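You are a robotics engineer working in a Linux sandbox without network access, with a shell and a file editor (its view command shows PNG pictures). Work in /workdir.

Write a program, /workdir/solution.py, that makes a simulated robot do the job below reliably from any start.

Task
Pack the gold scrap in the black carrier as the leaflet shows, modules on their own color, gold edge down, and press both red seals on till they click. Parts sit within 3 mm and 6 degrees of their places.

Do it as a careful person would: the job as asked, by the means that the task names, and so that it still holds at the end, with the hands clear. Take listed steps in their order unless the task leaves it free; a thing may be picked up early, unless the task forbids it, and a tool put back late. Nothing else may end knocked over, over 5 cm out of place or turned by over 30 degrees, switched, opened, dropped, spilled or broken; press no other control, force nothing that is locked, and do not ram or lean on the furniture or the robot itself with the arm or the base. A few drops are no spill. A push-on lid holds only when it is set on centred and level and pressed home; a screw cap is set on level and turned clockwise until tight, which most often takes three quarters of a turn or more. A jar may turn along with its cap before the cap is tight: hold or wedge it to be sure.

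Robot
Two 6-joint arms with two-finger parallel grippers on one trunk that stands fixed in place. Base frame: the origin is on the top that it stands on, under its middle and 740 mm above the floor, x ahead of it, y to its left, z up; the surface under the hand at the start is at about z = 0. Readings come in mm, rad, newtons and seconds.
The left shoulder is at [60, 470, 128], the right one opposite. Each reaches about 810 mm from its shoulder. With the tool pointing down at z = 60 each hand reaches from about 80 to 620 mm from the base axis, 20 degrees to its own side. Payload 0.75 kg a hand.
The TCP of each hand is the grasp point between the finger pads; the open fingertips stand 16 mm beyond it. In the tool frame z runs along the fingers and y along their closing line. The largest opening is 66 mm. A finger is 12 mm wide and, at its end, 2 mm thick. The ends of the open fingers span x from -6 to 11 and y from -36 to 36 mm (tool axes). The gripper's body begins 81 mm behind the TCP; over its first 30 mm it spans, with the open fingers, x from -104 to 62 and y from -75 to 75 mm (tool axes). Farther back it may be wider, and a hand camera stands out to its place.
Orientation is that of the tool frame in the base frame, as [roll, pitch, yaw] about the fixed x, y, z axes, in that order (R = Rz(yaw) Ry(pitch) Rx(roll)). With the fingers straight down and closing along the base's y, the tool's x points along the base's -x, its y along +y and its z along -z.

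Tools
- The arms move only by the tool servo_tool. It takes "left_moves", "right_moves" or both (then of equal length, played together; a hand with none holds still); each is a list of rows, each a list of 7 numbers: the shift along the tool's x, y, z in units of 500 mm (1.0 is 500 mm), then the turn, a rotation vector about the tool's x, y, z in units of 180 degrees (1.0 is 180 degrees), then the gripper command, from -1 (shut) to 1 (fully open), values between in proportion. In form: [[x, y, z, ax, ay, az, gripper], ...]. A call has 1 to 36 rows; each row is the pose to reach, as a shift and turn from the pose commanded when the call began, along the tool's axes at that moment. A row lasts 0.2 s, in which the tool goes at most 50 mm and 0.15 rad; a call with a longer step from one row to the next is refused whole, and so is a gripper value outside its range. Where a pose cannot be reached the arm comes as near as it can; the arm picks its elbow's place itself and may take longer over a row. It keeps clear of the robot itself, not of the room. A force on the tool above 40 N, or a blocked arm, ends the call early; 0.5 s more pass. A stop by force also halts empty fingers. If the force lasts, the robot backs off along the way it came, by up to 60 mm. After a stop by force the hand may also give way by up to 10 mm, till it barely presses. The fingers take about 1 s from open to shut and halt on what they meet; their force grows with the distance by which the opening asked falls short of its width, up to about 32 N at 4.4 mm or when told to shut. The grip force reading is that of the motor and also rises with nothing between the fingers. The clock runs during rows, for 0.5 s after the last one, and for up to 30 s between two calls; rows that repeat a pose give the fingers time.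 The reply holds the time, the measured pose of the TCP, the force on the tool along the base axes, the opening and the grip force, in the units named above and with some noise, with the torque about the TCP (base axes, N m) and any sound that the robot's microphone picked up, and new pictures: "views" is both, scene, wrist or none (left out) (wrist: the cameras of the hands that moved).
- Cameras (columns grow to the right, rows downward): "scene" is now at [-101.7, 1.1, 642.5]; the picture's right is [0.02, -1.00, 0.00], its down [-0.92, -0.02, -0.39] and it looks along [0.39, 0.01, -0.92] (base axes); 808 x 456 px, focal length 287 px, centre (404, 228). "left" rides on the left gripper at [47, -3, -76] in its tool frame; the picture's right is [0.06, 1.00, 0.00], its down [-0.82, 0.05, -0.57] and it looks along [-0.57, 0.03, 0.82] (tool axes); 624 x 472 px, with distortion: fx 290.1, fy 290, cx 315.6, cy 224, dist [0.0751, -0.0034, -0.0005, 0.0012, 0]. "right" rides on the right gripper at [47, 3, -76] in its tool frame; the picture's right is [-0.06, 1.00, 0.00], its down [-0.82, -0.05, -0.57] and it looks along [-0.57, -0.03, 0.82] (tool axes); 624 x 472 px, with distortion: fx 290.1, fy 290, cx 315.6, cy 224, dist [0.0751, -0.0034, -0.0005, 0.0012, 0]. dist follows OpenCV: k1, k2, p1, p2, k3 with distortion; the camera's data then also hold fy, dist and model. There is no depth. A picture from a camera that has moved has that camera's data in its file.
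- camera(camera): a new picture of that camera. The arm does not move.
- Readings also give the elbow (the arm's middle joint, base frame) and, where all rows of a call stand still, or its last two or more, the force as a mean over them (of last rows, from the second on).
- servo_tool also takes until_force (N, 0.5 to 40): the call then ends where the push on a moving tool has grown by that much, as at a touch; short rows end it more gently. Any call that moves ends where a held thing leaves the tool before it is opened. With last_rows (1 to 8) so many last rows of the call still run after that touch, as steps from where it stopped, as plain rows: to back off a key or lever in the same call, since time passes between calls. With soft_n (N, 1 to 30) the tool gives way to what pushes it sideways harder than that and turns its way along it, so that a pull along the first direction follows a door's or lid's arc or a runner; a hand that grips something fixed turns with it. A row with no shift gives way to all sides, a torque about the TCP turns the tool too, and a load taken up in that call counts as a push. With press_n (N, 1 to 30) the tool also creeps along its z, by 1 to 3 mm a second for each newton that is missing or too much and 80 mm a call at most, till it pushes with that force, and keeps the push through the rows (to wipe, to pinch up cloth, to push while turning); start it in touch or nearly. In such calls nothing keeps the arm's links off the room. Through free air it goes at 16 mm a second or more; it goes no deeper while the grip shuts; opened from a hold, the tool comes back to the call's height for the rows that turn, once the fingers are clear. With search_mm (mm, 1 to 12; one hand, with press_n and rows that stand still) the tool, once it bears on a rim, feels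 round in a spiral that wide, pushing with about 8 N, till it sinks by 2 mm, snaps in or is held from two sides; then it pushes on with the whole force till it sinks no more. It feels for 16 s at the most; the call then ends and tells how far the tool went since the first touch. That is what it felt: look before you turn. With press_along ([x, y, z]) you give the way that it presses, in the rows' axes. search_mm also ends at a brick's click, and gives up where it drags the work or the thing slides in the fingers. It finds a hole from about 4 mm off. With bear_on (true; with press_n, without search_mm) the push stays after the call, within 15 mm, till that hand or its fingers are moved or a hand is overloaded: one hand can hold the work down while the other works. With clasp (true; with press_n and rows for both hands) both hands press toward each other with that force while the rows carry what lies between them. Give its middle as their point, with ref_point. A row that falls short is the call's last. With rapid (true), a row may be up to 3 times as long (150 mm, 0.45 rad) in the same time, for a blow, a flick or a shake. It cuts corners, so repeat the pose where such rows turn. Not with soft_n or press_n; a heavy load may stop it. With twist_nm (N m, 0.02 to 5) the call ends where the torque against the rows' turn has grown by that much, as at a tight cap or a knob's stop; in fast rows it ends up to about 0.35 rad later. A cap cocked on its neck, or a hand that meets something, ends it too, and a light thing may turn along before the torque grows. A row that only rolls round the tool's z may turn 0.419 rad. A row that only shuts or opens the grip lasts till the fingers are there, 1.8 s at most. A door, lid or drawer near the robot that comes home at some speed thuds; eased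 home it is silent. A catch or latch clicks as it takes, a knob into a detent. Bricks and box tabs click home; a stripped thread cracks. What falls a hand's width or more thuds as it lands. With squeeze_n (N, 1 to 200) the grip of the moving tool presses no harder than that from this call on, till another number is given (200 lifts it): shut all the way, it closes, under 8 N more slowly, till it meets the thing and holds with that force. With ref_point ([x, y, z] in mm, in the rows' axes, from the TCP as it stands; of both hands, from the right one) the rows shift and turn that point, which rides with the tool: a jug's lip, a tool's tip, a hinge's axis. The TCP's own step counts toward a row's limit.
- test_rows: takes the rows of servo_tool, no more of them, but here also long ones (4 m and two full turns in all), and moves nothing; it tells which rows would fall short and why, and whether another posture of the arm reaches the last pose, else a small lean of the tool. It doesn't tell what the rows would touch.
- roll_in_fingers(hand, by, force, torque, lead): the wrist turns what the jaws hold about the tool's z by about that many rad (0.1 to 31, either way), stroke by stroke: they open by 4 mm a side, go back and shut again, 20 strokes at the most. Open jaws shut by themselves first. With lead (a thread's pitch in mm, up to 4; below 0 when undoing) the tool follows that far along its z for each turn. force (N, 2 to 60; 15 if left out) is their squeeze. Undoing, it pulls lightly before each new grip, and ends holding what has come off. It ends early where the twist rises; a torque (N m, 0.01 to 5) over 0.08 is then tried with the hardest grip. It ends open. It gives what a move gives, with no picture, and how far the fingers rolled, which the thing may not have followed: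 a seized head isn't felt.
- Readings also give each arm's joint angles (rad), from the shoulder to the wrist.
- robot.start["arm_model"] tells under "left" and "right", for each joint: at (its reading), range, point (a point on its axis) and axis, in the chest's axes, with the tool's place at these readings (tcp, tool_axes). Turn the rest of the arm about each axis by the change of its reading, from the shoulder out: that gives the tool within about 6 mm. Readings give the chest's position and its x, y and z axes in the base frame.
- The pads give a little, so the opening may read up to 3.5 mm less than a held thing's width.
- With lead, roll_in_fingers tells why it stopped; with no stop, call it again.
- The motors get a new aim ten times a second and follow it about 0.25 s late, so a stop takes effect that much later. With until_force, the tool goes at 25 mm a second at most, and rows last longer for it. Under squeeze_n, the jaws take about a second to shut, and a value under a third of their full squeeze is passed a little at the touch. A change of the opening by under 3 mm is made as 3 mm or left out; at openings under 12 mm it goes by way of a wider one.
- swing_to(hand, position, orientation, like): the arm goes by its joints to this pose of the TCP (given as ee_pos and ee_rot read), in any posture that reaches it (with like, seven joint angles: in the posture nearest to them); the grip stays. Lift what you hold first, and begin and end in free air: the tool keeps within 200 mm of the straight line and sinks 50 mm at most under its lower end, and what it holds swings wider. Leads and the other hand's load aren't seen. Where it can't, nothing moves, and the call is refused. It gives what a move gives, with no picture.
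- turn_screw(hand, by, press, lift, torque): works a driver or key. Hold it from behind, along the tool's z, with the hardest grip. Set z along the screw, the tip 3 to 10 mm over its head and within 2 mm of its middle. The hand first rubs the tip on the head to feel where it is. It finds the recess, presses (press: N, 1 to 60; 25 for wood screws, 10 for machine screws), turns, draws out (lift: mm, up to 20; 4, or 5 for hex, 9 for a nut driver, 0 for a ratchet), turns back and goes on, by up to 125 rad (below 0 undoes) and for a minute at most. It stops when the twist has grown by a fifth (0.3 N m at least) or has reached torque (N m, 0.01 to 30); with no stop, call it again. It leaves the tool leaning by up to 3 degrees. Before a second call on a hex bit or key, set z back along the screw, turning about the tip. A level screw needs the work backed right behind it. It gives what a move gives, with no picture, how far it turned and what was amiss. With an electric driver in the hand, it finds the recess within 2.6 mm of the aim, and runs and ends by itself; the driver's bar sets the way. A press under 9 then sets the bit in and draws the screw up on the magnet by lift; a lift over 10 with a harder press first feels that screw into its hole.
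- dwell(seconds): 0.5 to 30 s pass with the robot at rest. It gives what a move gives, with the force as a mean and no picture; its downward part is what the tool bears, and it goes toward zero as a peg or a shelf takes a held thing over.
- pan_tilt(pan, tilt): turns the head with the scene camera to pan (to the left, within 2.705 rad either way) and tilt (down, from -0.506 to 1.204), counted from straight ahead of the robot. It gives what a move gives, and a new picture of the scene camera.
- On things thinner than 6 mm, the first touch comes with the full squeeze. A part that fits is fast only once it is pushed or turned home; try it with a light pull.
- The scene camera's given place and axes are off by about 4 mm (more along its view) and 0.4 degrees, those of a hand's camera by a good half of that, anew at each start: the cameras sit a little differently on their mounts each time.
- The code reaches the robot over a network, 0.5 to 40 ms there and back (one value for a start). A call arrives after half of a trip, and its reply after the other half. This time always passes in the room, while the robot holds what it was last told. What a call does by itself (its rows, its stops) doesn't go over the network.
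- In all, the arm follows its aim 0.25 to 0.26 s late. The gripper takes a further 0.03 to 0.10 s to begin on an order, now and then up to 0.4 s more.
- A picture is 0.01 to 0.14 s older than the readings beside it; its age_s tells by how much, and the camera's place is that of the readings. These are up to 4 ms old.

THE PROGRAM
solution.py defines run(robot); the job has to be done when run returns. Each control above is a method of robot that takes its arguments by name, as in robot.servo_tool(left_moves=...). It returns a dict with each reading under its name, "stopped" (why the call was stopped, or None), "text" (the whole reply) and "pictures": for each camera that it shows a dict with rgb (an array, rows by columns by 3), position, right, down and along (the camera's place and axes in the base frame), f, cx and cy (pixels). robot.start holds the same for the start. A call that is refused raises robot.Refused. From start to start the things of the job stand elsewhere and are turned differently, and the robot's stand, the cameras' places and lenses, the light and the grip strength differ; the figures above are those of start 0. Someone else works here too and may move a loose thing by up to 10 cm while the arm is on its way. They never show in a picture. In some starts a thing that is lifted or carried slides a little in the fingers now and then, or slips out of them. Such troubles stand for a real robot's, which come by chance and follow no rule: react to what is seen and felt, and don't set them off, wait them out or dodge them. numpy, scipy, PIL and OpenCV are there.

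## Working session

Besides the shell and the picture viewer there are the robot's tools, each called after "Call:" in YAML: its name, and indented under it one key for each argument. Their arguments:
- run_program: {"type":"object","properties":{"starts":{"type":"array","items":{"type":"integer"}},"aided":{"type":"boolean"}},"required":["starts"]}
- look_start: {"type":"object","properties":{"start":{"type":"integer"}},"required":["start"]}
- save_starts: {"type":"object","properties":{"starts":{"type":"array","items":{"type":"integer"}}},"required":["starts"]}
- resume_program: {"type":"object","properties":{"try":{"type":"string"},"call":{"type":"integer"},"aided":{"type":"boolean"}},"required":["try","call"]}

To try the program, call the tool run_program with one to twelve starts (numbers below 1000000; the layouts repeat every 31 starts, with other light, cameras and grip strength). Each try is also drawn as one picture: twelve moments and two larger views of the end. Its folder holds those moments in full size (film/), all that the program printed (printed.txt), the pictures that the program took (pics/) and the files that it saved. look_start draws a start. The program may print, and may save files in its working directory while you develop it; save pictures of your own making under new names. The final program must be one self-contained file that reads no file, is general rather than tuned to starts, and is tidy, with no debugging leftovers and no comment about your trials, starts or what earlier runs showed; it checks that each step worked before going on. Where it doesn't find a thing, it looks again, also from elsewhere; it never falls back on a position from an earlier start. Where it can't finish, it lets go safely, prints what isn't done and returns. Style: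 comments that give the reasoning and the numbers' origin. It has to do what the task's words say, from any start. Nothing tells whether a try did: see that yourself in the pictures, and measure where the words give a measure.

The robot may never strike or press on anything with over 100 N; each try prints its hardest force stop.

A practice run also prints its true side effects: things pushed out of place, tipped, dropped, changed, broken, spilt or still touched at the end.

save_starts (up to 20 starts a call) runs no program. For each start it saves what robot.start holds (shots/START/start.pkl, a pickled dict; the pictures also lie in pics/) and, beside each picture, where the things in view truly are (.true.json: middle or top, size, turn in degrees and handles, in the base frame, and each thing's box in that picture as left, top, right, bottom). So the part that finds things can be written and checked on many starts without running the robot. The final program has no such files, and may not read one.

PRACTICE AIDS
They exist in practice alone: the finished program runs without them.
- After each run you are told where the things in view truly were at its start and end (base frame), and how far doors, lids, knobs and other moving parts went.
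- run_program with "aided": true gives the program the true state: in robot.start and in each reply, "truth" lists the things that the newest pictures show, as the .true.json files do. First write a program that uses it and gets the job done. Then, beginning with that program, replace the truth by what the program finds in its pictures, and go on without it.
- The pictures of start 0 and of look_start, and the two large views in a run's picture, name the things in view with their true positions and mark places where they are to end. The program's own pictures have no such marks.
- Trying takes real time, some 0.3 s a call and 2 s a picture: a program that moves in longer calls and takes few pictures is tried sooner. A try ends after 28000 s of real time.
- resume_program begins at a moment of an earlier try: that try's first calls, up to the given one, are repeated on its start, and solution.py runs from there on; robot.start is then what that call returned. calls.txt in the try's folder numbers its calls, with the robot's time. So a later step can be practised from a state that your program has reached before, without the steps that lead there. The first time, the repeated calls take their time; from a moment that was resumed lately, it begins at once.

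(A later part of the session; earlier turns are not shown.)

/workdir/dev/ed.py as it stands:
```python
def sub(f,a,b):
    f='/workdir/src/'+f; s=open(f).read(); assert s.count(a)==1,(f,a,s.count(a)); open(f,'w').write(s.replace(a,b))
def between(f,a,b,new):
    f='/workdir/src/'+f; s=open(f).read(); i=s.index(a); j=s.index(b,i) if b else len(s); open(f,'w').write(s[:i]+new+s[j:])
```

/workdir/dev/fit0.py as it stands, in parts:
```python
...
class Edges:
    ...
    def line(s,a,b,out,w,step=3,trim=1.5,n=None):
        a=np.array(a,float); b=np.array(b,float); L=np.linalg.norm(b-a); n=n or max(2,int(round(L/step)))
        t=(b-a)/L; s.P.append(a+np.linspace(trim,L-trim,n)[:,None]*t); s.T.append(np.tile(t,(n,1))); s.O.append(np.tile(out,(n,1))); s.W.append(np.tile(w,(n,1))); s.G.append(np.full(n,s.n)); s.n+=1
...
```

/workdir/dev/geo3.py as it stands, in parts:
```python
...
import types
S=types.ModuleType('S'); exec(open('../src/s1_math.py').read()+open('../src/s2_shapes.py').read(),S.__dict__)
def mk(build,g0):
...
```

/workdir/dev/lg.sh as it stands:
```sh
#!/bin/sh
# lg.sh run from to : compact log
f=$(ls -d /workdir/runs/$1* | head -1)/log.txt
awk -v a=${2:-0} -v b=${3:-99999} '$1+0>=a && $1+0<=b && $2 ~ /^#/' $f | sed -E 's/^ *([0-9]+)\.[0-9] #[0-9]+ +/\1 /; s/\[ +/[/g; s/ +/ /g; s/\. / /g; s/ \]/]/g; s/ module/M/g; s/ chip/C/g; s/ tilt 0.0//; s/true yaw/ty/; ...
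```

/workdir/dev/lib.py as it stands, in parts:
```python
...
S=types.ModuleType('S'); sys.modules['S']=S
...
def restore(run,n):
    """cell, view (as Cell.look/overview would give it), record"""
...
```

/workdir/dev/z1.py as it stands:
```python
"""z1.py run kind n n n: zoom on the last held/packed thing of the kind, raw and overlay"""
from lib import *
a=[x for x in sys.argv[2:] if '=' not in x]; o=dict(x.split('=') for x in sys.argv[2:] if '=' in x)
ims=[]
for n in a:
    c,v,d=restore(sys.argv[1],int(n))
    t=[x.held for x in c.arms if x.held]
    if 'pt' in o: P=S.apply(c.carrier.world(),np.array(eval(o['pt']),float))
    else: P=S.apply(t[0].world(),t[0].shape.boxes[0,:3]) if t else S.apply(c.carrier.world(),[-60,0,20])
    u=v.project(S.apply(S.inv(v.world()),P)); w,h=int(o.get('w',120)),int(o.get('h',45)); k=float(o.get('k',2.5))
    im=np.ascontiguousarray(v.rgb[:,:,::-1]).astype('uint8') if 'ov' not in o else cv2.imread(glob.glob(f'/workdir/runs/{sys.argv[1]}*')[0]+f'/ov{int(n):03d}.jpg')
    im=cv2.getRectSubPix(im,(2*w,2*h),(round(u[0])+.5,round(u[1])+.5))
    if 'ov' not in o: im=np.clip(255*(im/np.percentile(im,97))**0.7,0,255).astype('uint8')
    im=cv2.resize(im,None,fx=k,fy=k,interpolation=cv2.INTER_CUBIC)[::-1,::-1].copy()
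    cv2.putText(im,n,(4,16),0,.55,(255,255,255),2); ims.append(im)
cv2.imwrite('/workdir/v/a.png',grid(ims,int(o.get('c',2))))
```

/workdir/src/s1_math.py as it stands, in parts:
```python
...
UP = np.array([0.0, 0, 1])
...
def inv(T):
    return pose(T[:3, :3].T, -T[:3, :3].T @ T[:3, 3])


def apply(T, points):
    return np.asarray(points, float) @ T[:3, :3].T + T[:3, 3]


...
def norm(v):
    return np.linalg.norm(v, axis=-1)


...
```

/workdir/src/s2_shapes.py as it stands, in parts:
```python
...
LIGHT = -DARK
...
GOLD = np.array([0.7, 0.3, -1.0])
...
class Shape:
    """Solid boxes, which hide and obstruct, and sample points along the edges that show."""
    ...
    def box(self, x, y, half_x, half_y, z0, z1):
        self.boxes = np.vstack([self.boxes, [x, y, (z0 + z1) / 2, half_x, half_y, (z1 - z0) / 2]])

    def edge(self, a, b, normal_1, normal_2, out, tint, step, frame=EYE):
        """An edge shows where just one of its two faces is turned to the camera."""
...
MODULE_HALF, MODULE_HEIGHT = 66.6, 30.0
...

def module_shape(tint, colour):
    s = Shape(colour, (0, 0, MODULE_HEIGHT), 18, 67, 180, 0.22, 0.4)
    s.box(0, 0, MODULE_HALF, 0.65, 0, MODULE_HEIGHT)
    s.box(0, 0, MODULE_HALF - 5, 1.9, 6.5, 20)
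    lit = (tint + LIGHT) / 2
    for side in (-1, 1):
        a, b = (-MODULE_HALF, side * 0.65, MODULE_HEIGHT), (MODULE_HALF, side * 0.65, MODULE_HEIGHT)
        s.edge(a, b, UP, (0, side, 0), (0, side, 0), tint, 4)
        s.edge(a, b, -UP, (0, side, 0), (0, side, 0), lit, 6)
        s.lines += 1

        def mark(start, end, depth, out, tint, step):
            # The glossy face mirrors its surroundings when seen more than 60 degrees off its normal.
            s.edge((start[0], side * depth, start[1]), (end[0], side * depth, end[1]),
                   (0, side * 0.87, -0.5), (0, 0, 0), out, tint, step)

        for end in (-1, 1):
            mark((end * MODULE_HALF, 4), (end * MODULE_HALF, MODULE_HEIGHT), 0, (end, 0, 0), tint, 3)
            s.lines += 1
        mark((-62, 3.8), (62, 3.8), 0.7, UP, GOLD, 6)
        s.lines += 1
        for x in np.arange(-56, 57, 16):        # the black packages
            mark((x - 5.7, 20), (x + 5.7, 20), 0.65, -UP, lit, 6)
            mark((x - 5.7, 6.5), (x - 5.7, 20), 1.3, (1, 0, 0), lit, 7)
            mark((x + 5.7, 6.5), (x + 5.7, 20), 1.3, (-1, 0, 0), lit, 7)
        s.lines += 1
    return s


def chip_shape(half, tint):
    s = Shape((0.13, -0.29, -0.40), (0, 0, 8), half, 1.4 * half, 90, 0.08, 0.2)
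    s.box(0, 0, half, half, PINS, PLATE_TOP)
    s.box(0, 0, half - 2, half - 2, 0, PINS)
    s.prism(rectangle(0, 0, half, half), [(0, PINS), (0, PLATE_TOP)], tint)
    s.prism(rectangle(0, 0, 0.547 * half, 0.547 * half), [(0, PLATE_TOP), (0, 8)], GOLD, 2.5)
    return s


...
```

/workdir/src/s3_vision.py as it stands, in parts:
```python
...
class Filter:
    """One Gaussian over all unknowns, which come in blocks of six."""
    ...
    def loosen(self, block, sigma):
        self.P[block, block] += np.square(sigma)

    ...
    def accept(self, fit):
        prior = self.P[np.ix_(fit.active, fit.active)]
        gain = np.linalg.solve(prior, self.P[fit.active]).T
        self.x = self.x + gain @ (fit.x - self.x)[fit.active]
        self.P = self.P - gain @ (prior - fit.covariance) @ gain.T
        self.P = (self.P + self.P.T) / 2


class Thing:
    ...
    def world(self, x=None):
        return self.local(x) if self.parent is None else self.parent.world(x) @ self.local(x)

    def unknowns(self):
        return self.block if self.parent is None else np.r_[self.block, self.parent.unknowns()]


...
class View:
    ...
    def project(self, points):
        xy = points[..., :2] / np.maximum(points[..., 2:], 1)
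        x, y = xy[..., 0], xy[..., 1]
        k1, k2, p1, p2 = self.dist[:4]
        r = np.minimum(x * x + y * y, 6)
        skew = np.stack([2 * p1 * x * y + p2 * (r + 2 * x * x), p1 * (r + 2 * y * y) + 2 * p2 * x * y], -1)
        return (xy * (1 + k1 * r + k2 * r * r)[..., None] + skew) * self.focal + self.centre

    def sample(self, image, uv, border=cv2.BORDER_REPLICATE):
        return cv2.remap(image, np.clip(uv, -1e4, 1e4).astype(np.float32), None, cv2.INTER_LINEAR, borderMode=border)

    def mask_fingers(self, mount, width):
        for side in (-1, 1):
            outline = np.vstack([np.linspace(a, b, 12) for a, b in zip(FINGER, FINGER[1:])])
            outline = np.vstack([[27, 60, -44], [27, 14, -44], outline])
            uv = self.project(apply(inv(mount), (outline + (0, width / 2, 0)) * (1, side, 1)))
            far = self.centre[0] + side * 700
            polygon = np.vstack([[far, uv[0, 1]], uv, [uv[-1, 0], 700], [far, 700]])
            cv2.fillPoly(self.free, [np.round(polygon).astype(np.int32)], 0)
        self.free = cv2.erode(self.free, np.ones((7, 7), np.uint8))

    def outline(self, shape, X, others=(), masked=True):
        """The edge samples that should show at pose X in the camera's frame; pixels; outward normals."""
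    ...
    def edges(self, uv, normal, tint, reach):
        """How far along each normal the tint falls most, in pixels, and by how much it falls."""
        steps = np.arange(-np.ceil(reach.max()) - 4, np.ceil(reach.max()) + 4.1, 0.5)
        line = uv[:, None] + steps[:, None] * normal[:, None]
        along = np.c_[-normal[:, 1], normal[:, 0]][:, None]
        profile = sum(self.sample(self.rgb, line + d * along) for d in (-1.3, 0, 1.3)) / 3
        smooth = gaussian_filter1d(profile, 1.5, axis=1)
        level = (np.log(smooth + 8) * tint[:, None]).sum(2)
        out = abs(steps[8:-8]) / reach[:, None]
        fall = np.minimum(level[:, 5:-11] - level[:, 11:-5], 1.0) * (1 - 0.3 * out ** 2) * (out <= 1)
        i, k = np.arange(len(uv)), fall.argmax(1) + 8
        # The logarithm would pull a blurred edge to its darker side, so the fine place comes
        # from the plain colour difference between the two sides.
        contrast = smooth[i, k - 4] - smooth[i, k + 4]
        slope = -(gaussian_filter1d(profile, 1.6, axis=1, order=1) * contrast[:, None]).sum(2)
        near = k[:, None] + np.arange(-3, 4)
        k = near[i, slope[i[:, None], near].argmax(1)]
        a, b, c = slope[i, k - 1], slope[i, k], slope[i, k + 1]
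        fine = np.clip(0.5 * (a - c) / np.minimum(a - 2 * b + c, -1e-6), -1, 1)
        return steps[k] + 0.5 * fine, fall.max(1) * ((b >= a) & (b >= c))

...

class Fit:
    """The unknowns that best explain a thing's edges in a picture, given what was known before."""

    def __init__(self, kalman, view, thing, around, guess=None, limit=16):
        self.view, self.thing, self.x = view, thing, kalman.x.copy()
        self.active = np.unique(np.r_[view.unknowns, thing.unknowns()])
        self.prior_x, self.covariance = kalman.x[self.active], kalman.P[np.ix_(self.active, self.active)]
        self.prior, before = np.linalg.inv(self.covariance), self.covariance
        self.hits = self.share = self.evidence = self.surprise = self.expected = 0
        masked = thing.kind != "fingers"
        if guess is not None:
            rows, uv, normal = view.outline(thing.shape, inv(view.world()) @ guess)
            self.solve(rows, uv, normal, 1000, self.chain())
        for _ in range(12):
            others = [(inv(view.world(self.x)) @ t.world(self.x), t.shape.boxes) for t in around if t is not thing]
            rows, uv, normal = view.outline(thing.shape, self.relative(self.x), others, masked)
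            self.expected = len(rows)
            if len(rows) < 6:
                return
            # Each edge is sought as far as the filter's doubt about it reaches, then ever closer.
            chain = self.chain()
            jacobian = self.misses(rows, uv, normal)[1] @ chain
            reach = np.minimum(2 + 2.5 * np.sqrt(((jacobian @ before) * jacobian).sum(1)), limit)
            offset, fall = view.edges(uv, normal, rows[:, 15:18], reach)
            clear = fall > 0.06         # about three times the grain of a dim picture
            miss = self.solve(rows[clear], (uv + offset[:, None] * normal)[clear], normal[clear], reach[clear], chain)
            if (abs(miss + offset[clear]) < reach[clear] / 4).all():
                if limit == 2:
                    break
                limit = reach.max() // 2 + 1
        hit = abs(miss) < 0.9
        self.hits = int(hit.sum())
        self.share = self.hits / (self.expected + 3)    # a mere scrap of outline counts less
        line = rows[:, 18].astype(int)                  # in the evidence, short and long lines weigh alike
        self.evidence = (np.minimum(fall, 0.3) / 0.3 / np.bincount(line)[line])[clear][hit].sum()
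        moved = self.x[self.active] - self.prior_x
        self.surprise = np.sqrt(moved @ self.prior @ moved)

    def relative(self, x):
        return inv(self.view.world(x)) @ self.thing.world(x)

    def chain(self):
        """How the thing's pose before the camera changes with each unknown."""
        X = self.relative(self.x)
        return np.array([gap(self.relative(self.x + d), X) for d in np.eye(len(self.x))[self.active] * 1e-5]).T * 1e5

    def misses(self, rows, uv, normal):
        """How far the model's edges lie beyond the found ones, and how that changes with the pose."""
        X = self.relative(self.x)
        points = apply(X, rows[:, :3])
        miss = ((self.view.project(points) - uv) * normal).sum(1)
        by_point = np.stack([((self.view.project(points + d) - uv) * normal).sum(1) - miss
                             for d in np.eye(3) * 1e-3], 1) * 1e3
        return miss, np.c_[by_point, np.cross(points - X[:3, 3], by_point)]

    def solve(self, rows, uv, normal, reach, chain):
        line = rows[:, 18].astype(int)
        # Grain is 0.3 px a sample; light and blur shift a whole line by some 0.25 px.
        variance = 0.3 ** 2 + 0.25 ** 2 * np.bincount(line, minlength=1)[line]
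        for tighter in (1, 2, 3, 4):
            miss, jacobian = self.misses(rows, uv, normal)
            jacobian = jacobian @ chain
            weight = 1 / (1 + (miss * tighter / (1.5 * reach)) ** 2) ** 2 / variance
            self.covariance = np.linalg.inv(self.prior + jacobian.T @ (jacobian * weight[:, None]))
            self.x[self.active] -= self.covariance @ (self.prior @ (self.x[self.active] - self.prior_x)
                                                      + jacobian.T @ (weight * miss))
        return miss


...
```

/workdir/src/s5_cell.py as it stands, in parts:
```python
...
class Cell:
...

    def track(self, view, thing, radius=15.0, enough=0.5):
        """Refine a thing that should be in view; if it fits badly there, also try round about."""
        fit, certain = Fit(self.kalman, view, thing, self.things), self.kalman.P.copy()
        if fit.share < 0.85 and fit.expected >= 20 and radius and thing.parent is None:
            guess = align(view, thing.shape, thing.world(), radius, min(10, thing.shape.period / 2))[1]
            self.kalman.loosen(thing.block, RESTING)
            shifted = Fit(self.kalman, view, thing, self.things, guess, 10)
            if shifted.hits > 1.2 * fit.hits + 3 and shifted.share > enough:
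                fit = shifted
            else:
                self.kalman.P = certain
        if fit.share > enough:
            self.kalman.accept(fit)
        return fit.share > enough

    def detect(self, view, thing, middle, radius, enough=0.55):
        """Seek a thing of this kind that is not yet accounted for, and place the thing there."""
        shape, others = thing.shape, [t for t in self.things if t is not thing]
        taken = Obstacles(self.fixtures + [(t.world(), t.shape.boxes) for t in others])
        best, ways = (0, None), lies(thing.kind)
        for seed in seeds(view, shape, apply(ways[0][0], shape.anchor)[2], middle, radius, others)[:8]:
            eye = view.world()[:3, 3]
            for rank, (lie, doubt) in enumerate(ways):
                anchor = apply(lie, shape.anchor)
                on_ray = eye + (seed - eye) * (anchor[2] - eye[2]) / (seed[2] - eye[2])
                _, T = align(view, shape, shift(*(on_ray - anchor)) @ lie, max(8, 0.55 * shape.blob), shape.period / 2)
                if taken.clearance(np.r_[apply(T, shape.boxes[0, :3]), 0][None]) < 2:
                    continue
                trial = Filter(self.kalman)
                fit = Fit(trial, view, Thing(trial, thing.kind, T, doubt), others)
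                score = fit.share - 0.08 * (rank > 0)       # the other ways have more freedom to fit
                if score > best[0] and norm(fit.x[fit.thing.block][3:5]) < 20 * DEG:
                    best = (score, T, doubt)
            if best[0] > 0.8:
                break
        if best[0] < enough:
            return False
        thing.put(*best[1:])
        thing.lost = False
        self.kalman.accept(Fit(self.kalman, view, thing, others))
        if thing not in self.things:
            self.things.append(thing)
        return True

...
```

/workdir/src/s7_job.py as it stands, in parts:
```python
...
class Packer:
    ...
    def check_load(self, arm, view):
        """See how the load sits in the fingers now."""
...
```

```bash
cd /workdir/dev && W=175 ./lg.sh 013_start0 50 80 | grep -v "ok carrier" | grep -v "look.*right" | head -30; python3 z1.py 013_start0 11 15 17 25 w=100 h=60 k=3
```

```text
51 insert right [-100 0 8.] yaw -90.0
58 post_watcher right [314.8 18.2 8] yaw -180.0
64 look 11 left
64 ok greenM2 72/136e3.4s2.5 74/136e3.5s1.0 [310.7 14.8 73] yaw -179.2 tilt 3.5 nudge [1.83 -0.06 -3.15 -0.01 0.34 0] ERR [3.8 -1 -0.1] ty 91.0 tilt 4
67 approach r miss [3.4 -3.66 -3.06 -11.23 7.78 2.46] lead [4 -12 3 -5 -7 5.] q2 1.15
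67 look 13 left
67 ok greenM2 72/125e2.2s1.7 72/125e2.5s0.4 [320.4 14.6 38] yaw -179.6 tilt 3.8 nudge [1.92 -0.06 -3.28 0.07 0.17 0.04] ERR [3.4 -1.2 1] ty 90.0 tilt 4
71 approach r miss [1.05 0.68 1.11 3 2.87 -0.69] lead [5 -13 7 -7 -9 7.] q2 1.15
71 look 15 left
71 ok greenM2 81/126e3.1s1.3 76/126e3.1s0.6 [318 19.7 35.9] yaw -179.9 tilt 4.0 nudge [2 -0.04 -3.33 0.1 -0.01 0.05] ERR [4 -1.4 0.9] ty 90.0 tilt 4
71 lower right [-100 0 8.] yaw -90.0 [-100 3.1 34.6] yaw -90.0 tilt 4.0 [0.2 0 0.98]
73 look 17 left
73 ok greenM2 41/126e1.4s3.4 66/126e2.3s0.9 [315.3 20.3 18] yaw 179.8 tilt 7.9 nudge [1.28 -0.01 -5.81 0.14 -3.48 0.07] ERR [3.3 0.2 0.9] ty 90.0 tilt 8
73 misfit [1.7 0.5 9.9] z [0.8 0.8 19 19] F [0.7, -0.1, 8.0] w 2.8 aim-q [-1.7 -0.2 -3.5]
75 look 19 left
75 ok greenM2 61/125e2.3s0.7 63/126e2.2s0.3 [315.4 20.4 17.9] yaw 179.7 tilt 8.1 nudge [1.39 -0.06 -5.81 0.17 -3.35 0.06] ERR [3.3 0.2 0.8] ty 90.0 tilt 8
75 misfit [1.9 0.3 9.8] z [0.5 0.5 19.1 19.1] F [1.9, 4.1, 9.4] w 2.8 aim-q [-4.6 -1.4 -6]
77 look 21 left
77 ok greenM2 67/126e2.3s0.9 67/126e2.3s0.4 [315.3 20.3 17.9] yaw 179.7 tilt 8.1 nudge [1.52 -0.1 -5.77 0.21 -3.18 0.05] ERR [3.2 0 0.8] ty 90.0 tilt 8
77 misfit [1.8 0 9.8] z [0.5 0.5 19.1 19.2] F [4.1, 4.2, 9.5] w 2.8 aim-q [-7 -1.7 -6]
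78 look 23 left
78 ok greenM2 66/125e2.5s0.4 66/126e2.4s0.2 [315.1 20.1 17.9] yaw 179.6 tilt 8.2 nudge [1.55 -0.11 -5.72 0.28 -3.14 0.04] ERR [3 0.9 0.8] ty 90.0 tilt 8
78 misfit [1.7 -0.3 9.8] z [0.5 0.4 19.2 19.2] F [2.8, 4.2, 8.9] w 2.8 aim-q [-9.3 -1.7 -6]
```

View /workdir/v/a.png

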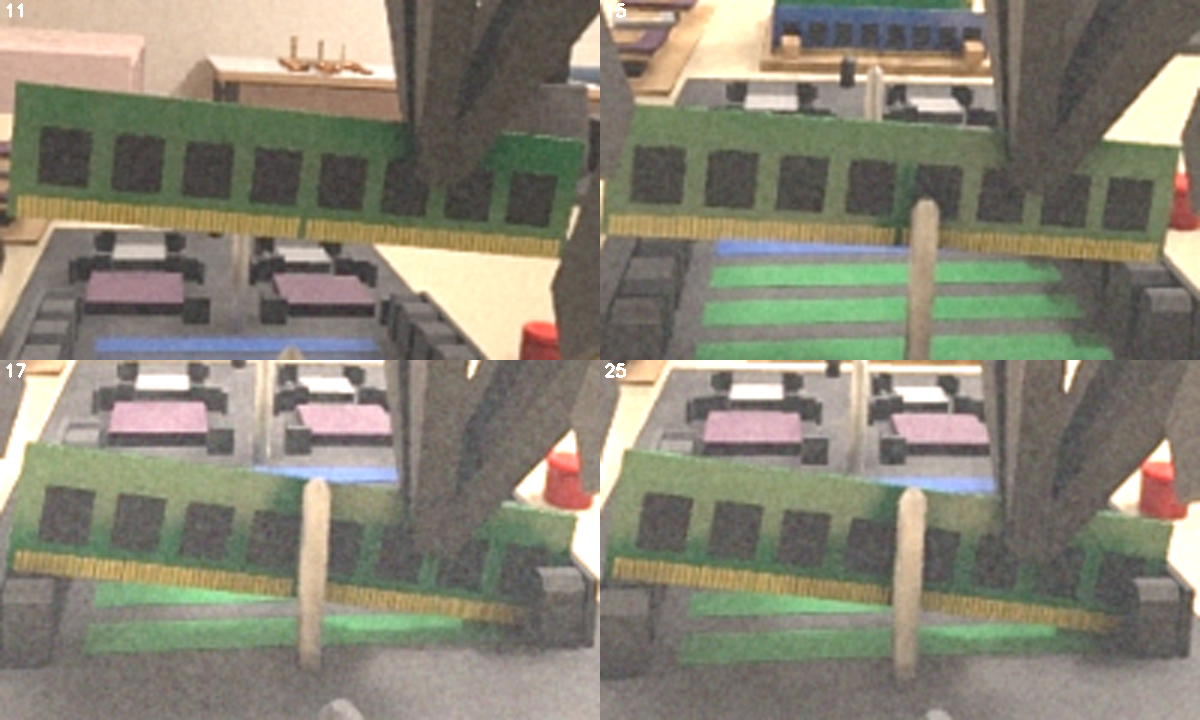

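```bash
cd /workdir/dev && cat > t7.py <<'E'
from lib import *
ims=[]
for run,n in (('013_start0',11),('013_start0',15),('013_start13',11),('013_start13',30),('013_start13',164),('013_start13',231)):
    c,v,d=restore(run,n); a=[x for x in c.arms if x.held][0]; t=a.held
    c.track(v,c.carrier); P=S.Packer.__new__(S.Packer); P.cell=c; P.kalman=c.kalman; P.check_load(a,v)
    X=S.inv(v.world())@t.world(); side=np.sign(S.inv(X)[1,3]); k=7
    xs,zs=np.meshgrid(np.arange(-74*k,74*k)/k,np.arange(35*k,-5*k,-1)/k)
    uv=v.project(S.apply(X,np.stack([xs,0*xs+side*1.0,zs],-1)))
    im=cv2.remap(v.rgb[:,:,::-1],uv.astype('float32'),None,cv2.INTER_CUBIC); im=np.clip(255*(np.maximum(im,0)/np.percentile(im,90))**.7,0,255).astype('uint8')
    for x in range(-70,71,10): cv2.line(im,((x+74)*k,0),((x+74)*k,12),(0,255,255)); cv2.line(im,((x+74)*k,22*k-3),((x+74)*k,22*k+3),(0,255,255))
    for z in range(0,31,10): cv2.line(im,(0,(35-z)*k),(25,(35-z)*k),(0,255,255)); cv2.line(im,(74*k-5,(35-z)*k),(74*k+5,(35-z)*k),(0,255,255))
    for x in (-66.6,66.6): cv2.line(im,(int((x+74)*k),0),(int((x+74)*k),30),(0,0,255))
    ims.append(im[::1])
cv2.imwrite('/workdir/v/a.png',cv2.resize(np.vstack(ims[:5]),None,fx=.8,fy=.8,interpolation=cv2.INTER_AREA))
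E
python3 t7.py
```

```text
(no output)
```

View /workdir/v/a.png

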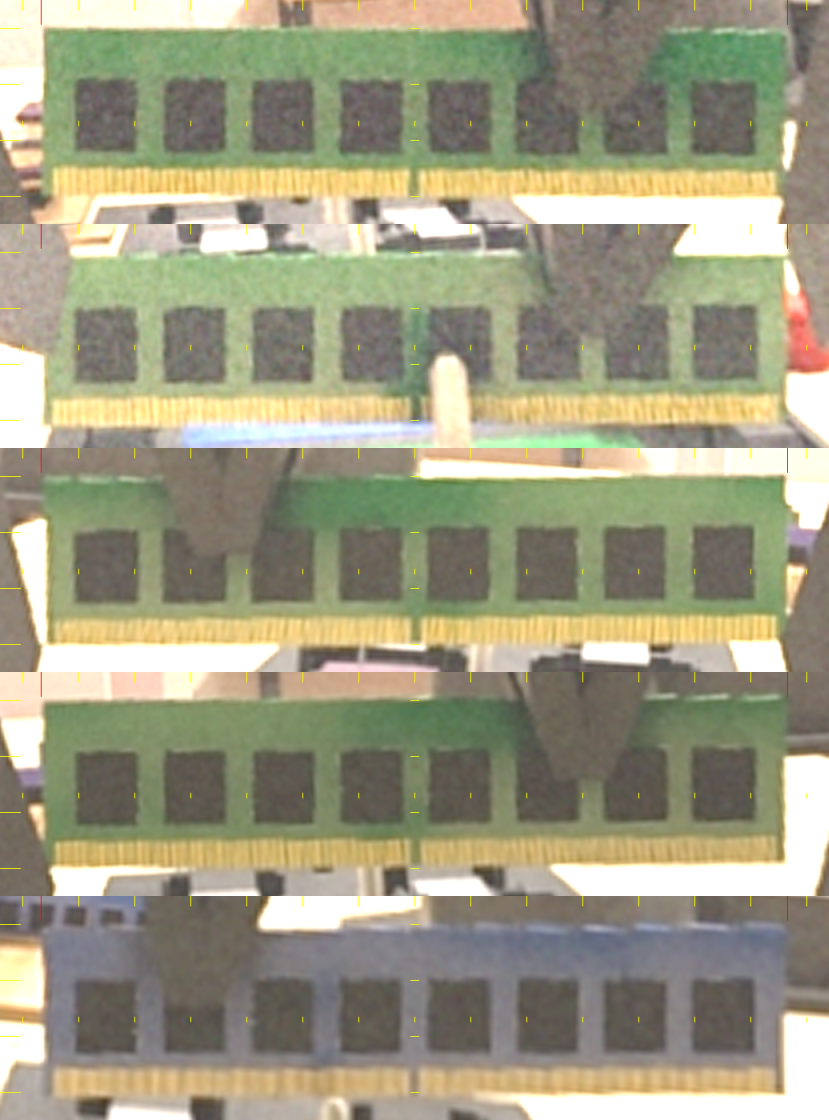

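```bash
cd /workdir/dev && cp -r ../src ../src_013 && cat > e1.py <<'E'
from ed import *
between('s2_shapes.py','def module_shape','def chip_shape','''def module_shape(tint, colour):
    s = Shape(colour, (0, 0, MODULE_HEIGHT), 18, 67, 180, 0.22, 0.4)
    s.box(0, 0, MODULE_HALF, 0.65, 0, MODULE_HEIGHT)
    s.box(0, 0, MODULE_HALF - 6, 1.9, 8, 21)
    lit = (tint + LIGHT) / 2
    for side in (-1, 1):
        for end in (-1, 1):
            a, b = (0, side * 0.65, MODULE_HEIGHT), (end * MODULE_HALF, side * 0.65, MODULE_HEIGHT)
            s.edge(a, b, UP, (0, side, 0), (0, side, 0), tint, 4)
            s.edge(a, b, -UP, (0, side, 0), (0, side, 0), lit, 6)
            s.lines += 1

        def mark(start, end, depth, out, tint, step):
            # The glossy face mirrors its surroundings when seen more than 60 degrees off its normal.
            s.edge((start[0], side * depth, start[1]), (end[0], side * depth, end[1]),
                   (0, side * 0.87, -0.5), (0, 0, 0), out, tint, step)

        for end in (-1, 1):
            mark((end * MODULE_HALF, 6), (end * MODULE_HALF, MODULE_HEIGHT), 0, (end, 0, 0), tint, 3)
            s.lines += 1
        mark((-64, 5.1), (64, 5.1), 0.7, UP, GOLD, 6)
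        s.lines += 1
        for x in 15.75 * np.arange(-3.5, 4):    # the black packages
            mark((x - 5.5, 21), (x + 5.5, 21), 0.65, -UP, lit, 11)
            mark((x - 5.5, 8), (x - 5.5, 21), 1.3, (1, 0, 0), lit, 13)
            mark((x + 5.5, 8), (x + 5.5, 21), 1.3, (-1, 0, 0), lit, 13)
        s.lines += 1
    return s


''')
between('s3_vision.py','class Fit:','    def relative(self, x):','''class Fit:
    """The unknowns that best explain a thing's edges in a picture, given what was known before."""

    def __init__(self, kalman, view, thing, around):
        self.view, self.thing, self.x = view, thing, kalman.x.copy()
        self.active = np.unique(np.r_[view.unknowns, thing.unknowns()])
        self.prior_x, self.covariance = kalman.x[self.active], kalman.P[np.ix_(self.active, self.active)]
        self.prior = np.linalg.inv(self.covariance)
        self.hits = self.share = self.evidence = self.expected = 0
        for reach in (None, 4, 3, 2, 2):    # pixels: a wide search first, then edges ever closer
            others = [(inv(view.world(self.x)) @ t.world(self.x), t.shape.boxes) for t in around if t is not thing]
            rows, uv, normal = view.outline(thing.shape, self.relative(self.x), others, thing.kind != "fingers")
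            self.expected = len(rows)
            if len(rows) < 6:
                return
            if reach is None:
                every = len(rows) // 130 + 1
                self.search(rows[::every], uv[::every], normal[::every])
                continue
            offset, fall = view.edges(uv, normal, rows[:, 15:18], reach)
            clear = fall > 0.06             # about three times the grain of a dim picture
            miss = self.solve(rows[clear], (uv + offset[:, None] * normal)[clear], normal[clear], reach)
        hit = abs(miss) < 0.9
        self.hits = int(hit.sum())
        self.share = self.hits / (self.expected + 3)    # a mere scrap of outline counts less
        line = rows[:, 18].astype(int)                  # in the evidence, short and long lines weigh alike
        self.evidence = (np.minimum(fall, 0.3) / 0.3 / np.bincount(line)[line])[clear][hit].sum()
        moved = self.x[self.active] - self.prior_x
        self.surprise = np.sqrt(moved @ self.prior @ moved)

    def search(self, rows, uv, normal):
        """Try poses all over the filter's doubt, breed from those that lie on edges, and keep the best."""
        chain, X = self.chain(), self.relative(self.x)
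        doubt = chain @ self.covariance @ chain.T
        root = np.linalg.cholesky(doubt + 1e-14 * np.eye(6))
        pixels = self.misses(rows, uv, normal)[1] @ root        # how far one deviation moves each sample
        if norm(pixels).max() < 1:
            return
        line = rows[:, 18].astype(int)
        weight = np.bincount(line)[line] ** -0.5
        points, random = rows[:, :3] @ X[:3, :3].T, np.random.default_rng(0)
        tries = np.vstack([np.zeros(6), 1.4 * random.normal(size=(1500, 6))])
        for blur in (2.4, 1.6, 1.0, 0.7):
            d = tries @ root.T
            turned = np.einsum("nij,kj->nki", Rotation.from_rotvec(d[:, 3:]).as_matrix(), points)
            at = self.view.project(turned + (X[:3, 3] + d[:, :3])[:, None])
            logs, step = self.view.logs(blur), 1.5 * blur * normal
            fall = ((self.view.sample(logs, at - step) - self.view.sample(logs, at + step)) * rows[:, 15:18]).sum(2)
            fall *= self.view.sample(self.view.free, at, cv2.BORDER_CONSTANT) | (self.thing.kind == "fingers")
            # Three deviations from the expected pose must be paid for with a tenth of the outline.
            score = np.clip(fall / 0.3, 0, 1) @ weight / weight.sum() - (tries ** 2).sum(1) / 90
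            best = tries[np.argsort(-score)[:20]]
            spread = np.linalg.cholesky(np.linalg.inv(4 * np.eye(6) + pixels.T @ pixels / len(rows) / (blur / 2) ** 2))
            tries = np.vstack([best, np.repeat(best, 25, 0) + random.normal(size=(500, 6)) @ spread.T])
        self.x[self.active] += self.covariance @ chain.T @ np.linalg.solve(doubt, root @ best[0])

''')
between('s3_vision.py','    def solve(self, rows','        line = rows[:, 18]','''    def solve(self, rows, uv, normal, reach):
        chain = self.chain()
''')
sub('s3_vision.py','''        steps = np.arange(-np.ceil(reach.max()) - 4, np.ceil(reach.max()) + 4.1, 0.5)''','''        steps = np.arange(-reach - 4, reach + 4.1, 0.5)''')
sub('s3_vision.py','''        out = abs(steps[8:-8]) / reach[:, None]
        fall = np.minimum(level[:, 5:-11] - level[:, 11:-5], 1.0) * (1 - 0.3 * out ** 2) * (out <= 1)''','''        fall = np.minimum(level[:, 5:-11] - level[:, 11:-5], 1.0) * (1 - 0.3 * (steps[8:-8] / reach) ** 2)''')
sub('s3_vision.py','''    def mask_fingers(self''','''    def logs(self, blur):
        return np.log(cv2.GaussianBlur(self.rgb, (0, 0), blur) + 8)

    def mask_fingers(self''')
between('s5_cell.py','    def track(self','    def detect(self','''    def track(self, view, thing, doubt=None, enough=0.5):
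        """Refine a thing that should be in view; if it fits badly, see whether it has moved by doubt."""
        fit = Fit(self.kalman, view, thing, self.things)
        if fit.share < 0.9 and doubt is not None:
            loosened = Filter(self.kalman)
            loosened.loosen(thing.block, doubt)
            moved = Fit(loosened, view, thing, self.things)
            if moved.evidence > 1.15 * fit.evidence + 0.2 and moved.share > enough:
                self.kalman.P, fit = loosened.P, moved
        if fit.share > enough:
            self.kalman.accept(fit)
        return fit.share > enough

''')
E
python3 e1.py; cat > t8.py <<'E'
"""held module seen by the watcher: new fit against the truth"""
from lib import *
run=sys.argv[1]; out=[]
NM={'carrier':'shipping carrier'}
for n in map(int,sys.argv[2:]):
    c,v,d=restore(run,n); a=[x for x in c.arms if x.held]
    if not a or a[0] is d['arm'] or a[0].held.kind not in S.MODULES: continue
    t=a[0].held; t0=time.time()
    c.kalman.loosen(c.carrier.block,S.JOSTLED); okc=c.track(v,c.carrier,S.RESTING*[1,1,0,0,0,1],.4)
    before=t.world(); ok=c.track(v,t,S.SLID,.3); f=S.Fit(c.kalman,v,t,c.things)
    tr=d['truth']; tr=tr if isinstance(tr,list) else tr['things']
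    cen=S.apply(t.world(),[0,0,15]); o=min([o for o in tr if o['name']=='memory module'],key=lambda o:S.norm(cen-o['centre']))
    C=[o for o in tr if o['name']=='shipping carrier'][0]; off=S.apply(c.carrier.world(),[0,0,26])-C['centre']
    pitch=lambda T:abs(np.degrees(np.arcsin(T[2,0])))
    print(n,int(okc),int(ok),f'{f.hits}/{f.expected} e{f.evidence:.1f}',(cen-off-o['centre']).round(1),f'z {o["centre"][2]} pitch {pitch(before):.1f}->{pitch(t.world()):.1f} true {o["tilt"]}  {time.time()-t0:.1f}s')
E
python3 t8.py 013_start13 11 15 17 25 30 34 36 38 40 44 58 62 70 82 93 95 97 101 123 127 164 170 172 174 178 237 239 243 261 281 | cut -c1-100
```

```text
11 1 1 93/113 e4.9 [ 0.6 -0.3 -0.6] z 84.0 pitch 3.6->4.1 true 4  0.4s
15 1 1 73/102 e3.4 [0.5 2.2 0.6] z 49.0 pitch 4.1->4.1 true 4  0.5s
17 1 1 65/104 e2.7 [0.6 0.8 0.9] z 27.0 pitch 4.2->4.0 true 4  0.5s
25 1 1 81/101 e3.2 [0.3 0.8 0.5] z 23.0 pitch 3.2->0.3 true 0  0.4s
30 1 1 96/115 e4.2 [ 0.9 -1.  -0.9] z 85.0 pitch 3.6->3.4 true 3  0.4s
34 1 1 78/106 e3.3 [0.5 0.9 0. ] z 49.0 pitch 4.0->3.9 true 3  0.4s
36 1 1 42/71 e2.6 [-0.4  0.2 -0.2] z 27.0 pitch 4.1->4.1 true 4  0.4s
38 1 1 41/67 e2.3 [ 0.6 -1.3 -1.7] z 26.0 pitch 4.4->2.4 true 2  0.4s
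40 1 1 41/56 e2.5 [ 1.1 -1.  -1.2] z 23.0 pitch 4.5->0.4 true 0  0.4s
44 1 1 40/59 e2.4 [ 0.8 -0.6 -1. ] z 23.0 pitch 4.6->0.3 true 1  0.5s
58 1 1 48/75 e2.3 [0.3 0.7 0.4] z 28.0 pitch 4.1->4.0 true 4  0.4s
62 1 1 44/70 e2.5 [-0.2  0.8  0.2] z 26.0 pitch 4.5->2.6 true 3  0.4s
70 1 1 33/59 e1.8 [ 0.1 -0.3  0.1] z 23.0 pitch 4.7->0.1 true 1  0.5s
82 1 1 42/71 e2.5 [-0.1 -1.5 -0.7] z 26.0 pitch 4.5->2.3 true 3  0.5s
93 1 1 93/117 e3.4 [ 0.2 -0.2  0.1] z 49.0 pitch 3.9->4.1 true 4  0.5s
95 1 1 49/82 e2.5 [ 0.1 -1.  -0.6] z 30.0 pitch 4.0->5.6 true 6  0.4s
97 1 1 44/81 e2.1 [ 0.2 -1.1  0.1] z 29.0 pitch 4.4->4.8 true 6  0.5s
101 1 1 47/81 e2.3 [ 0.1 -1.3  0. ] z 29.0 pitch 5.1->5.2 true 5  0.5s
123 1 1 44/76 e2.3 [-0.4 -2.3 -0.9] z 28.0 pitch 4.3->4.2 true 4  0.5s
127 1 1 47/72 e2.7 [-0.4 -1.2 -1.2] z 27.0 pitch 4.4->3.4 true 3  0.4s
164 1 1 80/117 e4.2 [-0.  -1.4 -0.2] z 84.0 pitch 4.3->4.5 true 5  0.4s
170 1 1 44/75 e2.7 [ 0.1 -1.9 -1.2] z 28.0 pitch 4.0->4.3 true 4  0.4s
172 1 1 53/76 e3.3 [ 0.4 -1.1 -0.5] z 28.0 pitch 4.0->4.0 true 4  0.4s
174 1 1 52/76 e3.2 [ 0.6 -1.1 -0.7] z 28.0 pitch 4.0->3.9 true 4  0.4s
178 1 1 44/73 e2.9 [ 1.3 -1.1 -0.3] z 27.0 pitch 3.8->3.6 true 3  0.4s
237 1 1 70/99 e4.3 [ 0.6 -1.4 -0.6] z 28.0 pitch 3.6->3.7 true 4  0.4s
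239 1 1 72/99 e4.4 [ 0.6 -1.2 -0.7] z 28.0 pitch 3.9->3.9 true 4  0.5s
243 1 1 66/98 e4.0 [ 0.6 -1.1 -0.8] z 28.0 pitch 4.1->3.9 true 4  0.4s
261 1 1 73/106 e3.8 [-0.5  0.3 -0.1] z 32.0 pitch 3.9->7.2 true 8  0.4s
281 1 1 72/101 e4.2 [ 0.6 -0.6 -0.4] z 28.0 pitch 3.6->3.7 true 4  0.4s
```

```bash
cd /workdir/dev && cat > t9.py <<'E'
from lib import *
for run,ns in (('013_start13',(9,12,16,28,87,162,297)),('013_start0',(9,12,16,40,100)),('012_start8',(10,20,40,80))):
  for n in ns:
    try: c,v,d=restore(run,n)
    except Exception as e: print(run,n,e); continue
    a=c.arms[1]; b=c.arms[0]; sd=np.sqrt(np.diag(c.kalman.P))
    print(run[4:],n,'R',(c.kalman.x[a.offsets]*1e3).round(0),(sd[a.offsets]*1e3).round(1),c.kalman.x[a.mount_error][:3].round(1),'L',(c.kalman.x[b.offsets]*1e3).round(0),'cz',c.carrier.world()[2,3].round(1))
E
python3 t9.py | sed -E 's/ +/ /g; s/\. / /g'
```

```text
start13 9 R [-12 -12 3 25 7 -39.] [4.3 4.1 5.1 3.4 4.2 6 ] [ 1 -0.2 1.5] L [-21 4 -3 33 -19 9.] cz -0.0
start13 12 R [-11 -11 2 24 5 -37.] [3.1 3.3 4.6 2.8 3.7 4.6] [ 1 -0.2 1.5] L [-21 6 -5 36 -17 11.] cz 0.0
start13 16 R [ -9 -12 4 22 3 -35.] [3 3.2 4.5 2.7 3.6 4.5] [ 1 -0.2 1.5] L [-21 5 -4 36 -18 11.] cz 0.4
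start13 28 R [-11 -13 4 23 4 -37.] [2.8 3.1 4.4 2.5 3.5 4.3] [ 0.9 -0.2 1.5] L [-22 5 -5 36 -18 10.] cz 0.9
start13 87 R [-10 -11 2 20 4 -37.] [2.4 2.6 4 2 3 3.7] [ 0.8 -0.1 1.5] L [-21 6 -7 35 -18 10.] cz -0.0
start13 162 R [-10 -9 1 20 3 -38.] [2.2 2.4 3.8 1.6 2.5 3.2] [ 1 -0.2 1.5] L [-22 5 -5 37 -19 10.] cz -1.3
start13 297 R [-10 -5 -3 18 2 -39.] [2 2.2 3.5 1.4 2.3 2.7] [ 1.1 -0.2 1.6] L [-20 5 -4 38 -21 12.] cz -5.3
start0 9 R [-20 -6 -4 25 -14 28.] [3.8 4.2 5.5 3.2 4.4 5.9] [ 1.4 -2.7 -2.1] L [ 27 -6 4 -54 -2 94.] cz 0.0
start0 12 R [-11 -10 2 20 -22 37.] [2.8 3.4 4.9 2.4 3.7 4.5] [ 1.2 -2.7 -2.1] L [ 24 0 -8 -50 11 90.] cz 0.1
start0 16 R [-10 -10 3 20 -22 38.] [2.7 3.3 4.8 2.4 3.6 4.3] [ 1.2 -2.7 -2.1] L [ 24 1 -9 -50 11 90.] cz 0.1
start0 40 R [ -8 -9 2 18 -24 40.] [2.6 3 4.5 2.1 3.3 4 ] [ 1.1 -2.6 -2.2] L [ 25 -1 -6 -50 9 91.] cz 0.1
start0 100 R [ -2 -9 4 20 -23 45.] [2.1 2.2 3.7 1.5 2.5 2.9] [ 1.2 -2.8 -2.1] L [ 23 -1 -6 -51 9 93.] cz 0.1
012_start8 10 [Errno 2] No such file or directory: '/workdir/runs/012_start8/st010.pkl'
012_start8 20 [Errno 2] No such file or directory: '/workdir/runs/012_start8/st020.pkl'
012_start8 40 [Errno 2] No such file or directory: '/workdir/runs/012_start8/st040.pkl'
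012_start8 80 [Errno 2] No such file or directory: '/workdir/runs/012_start8/st080.pkl'
```

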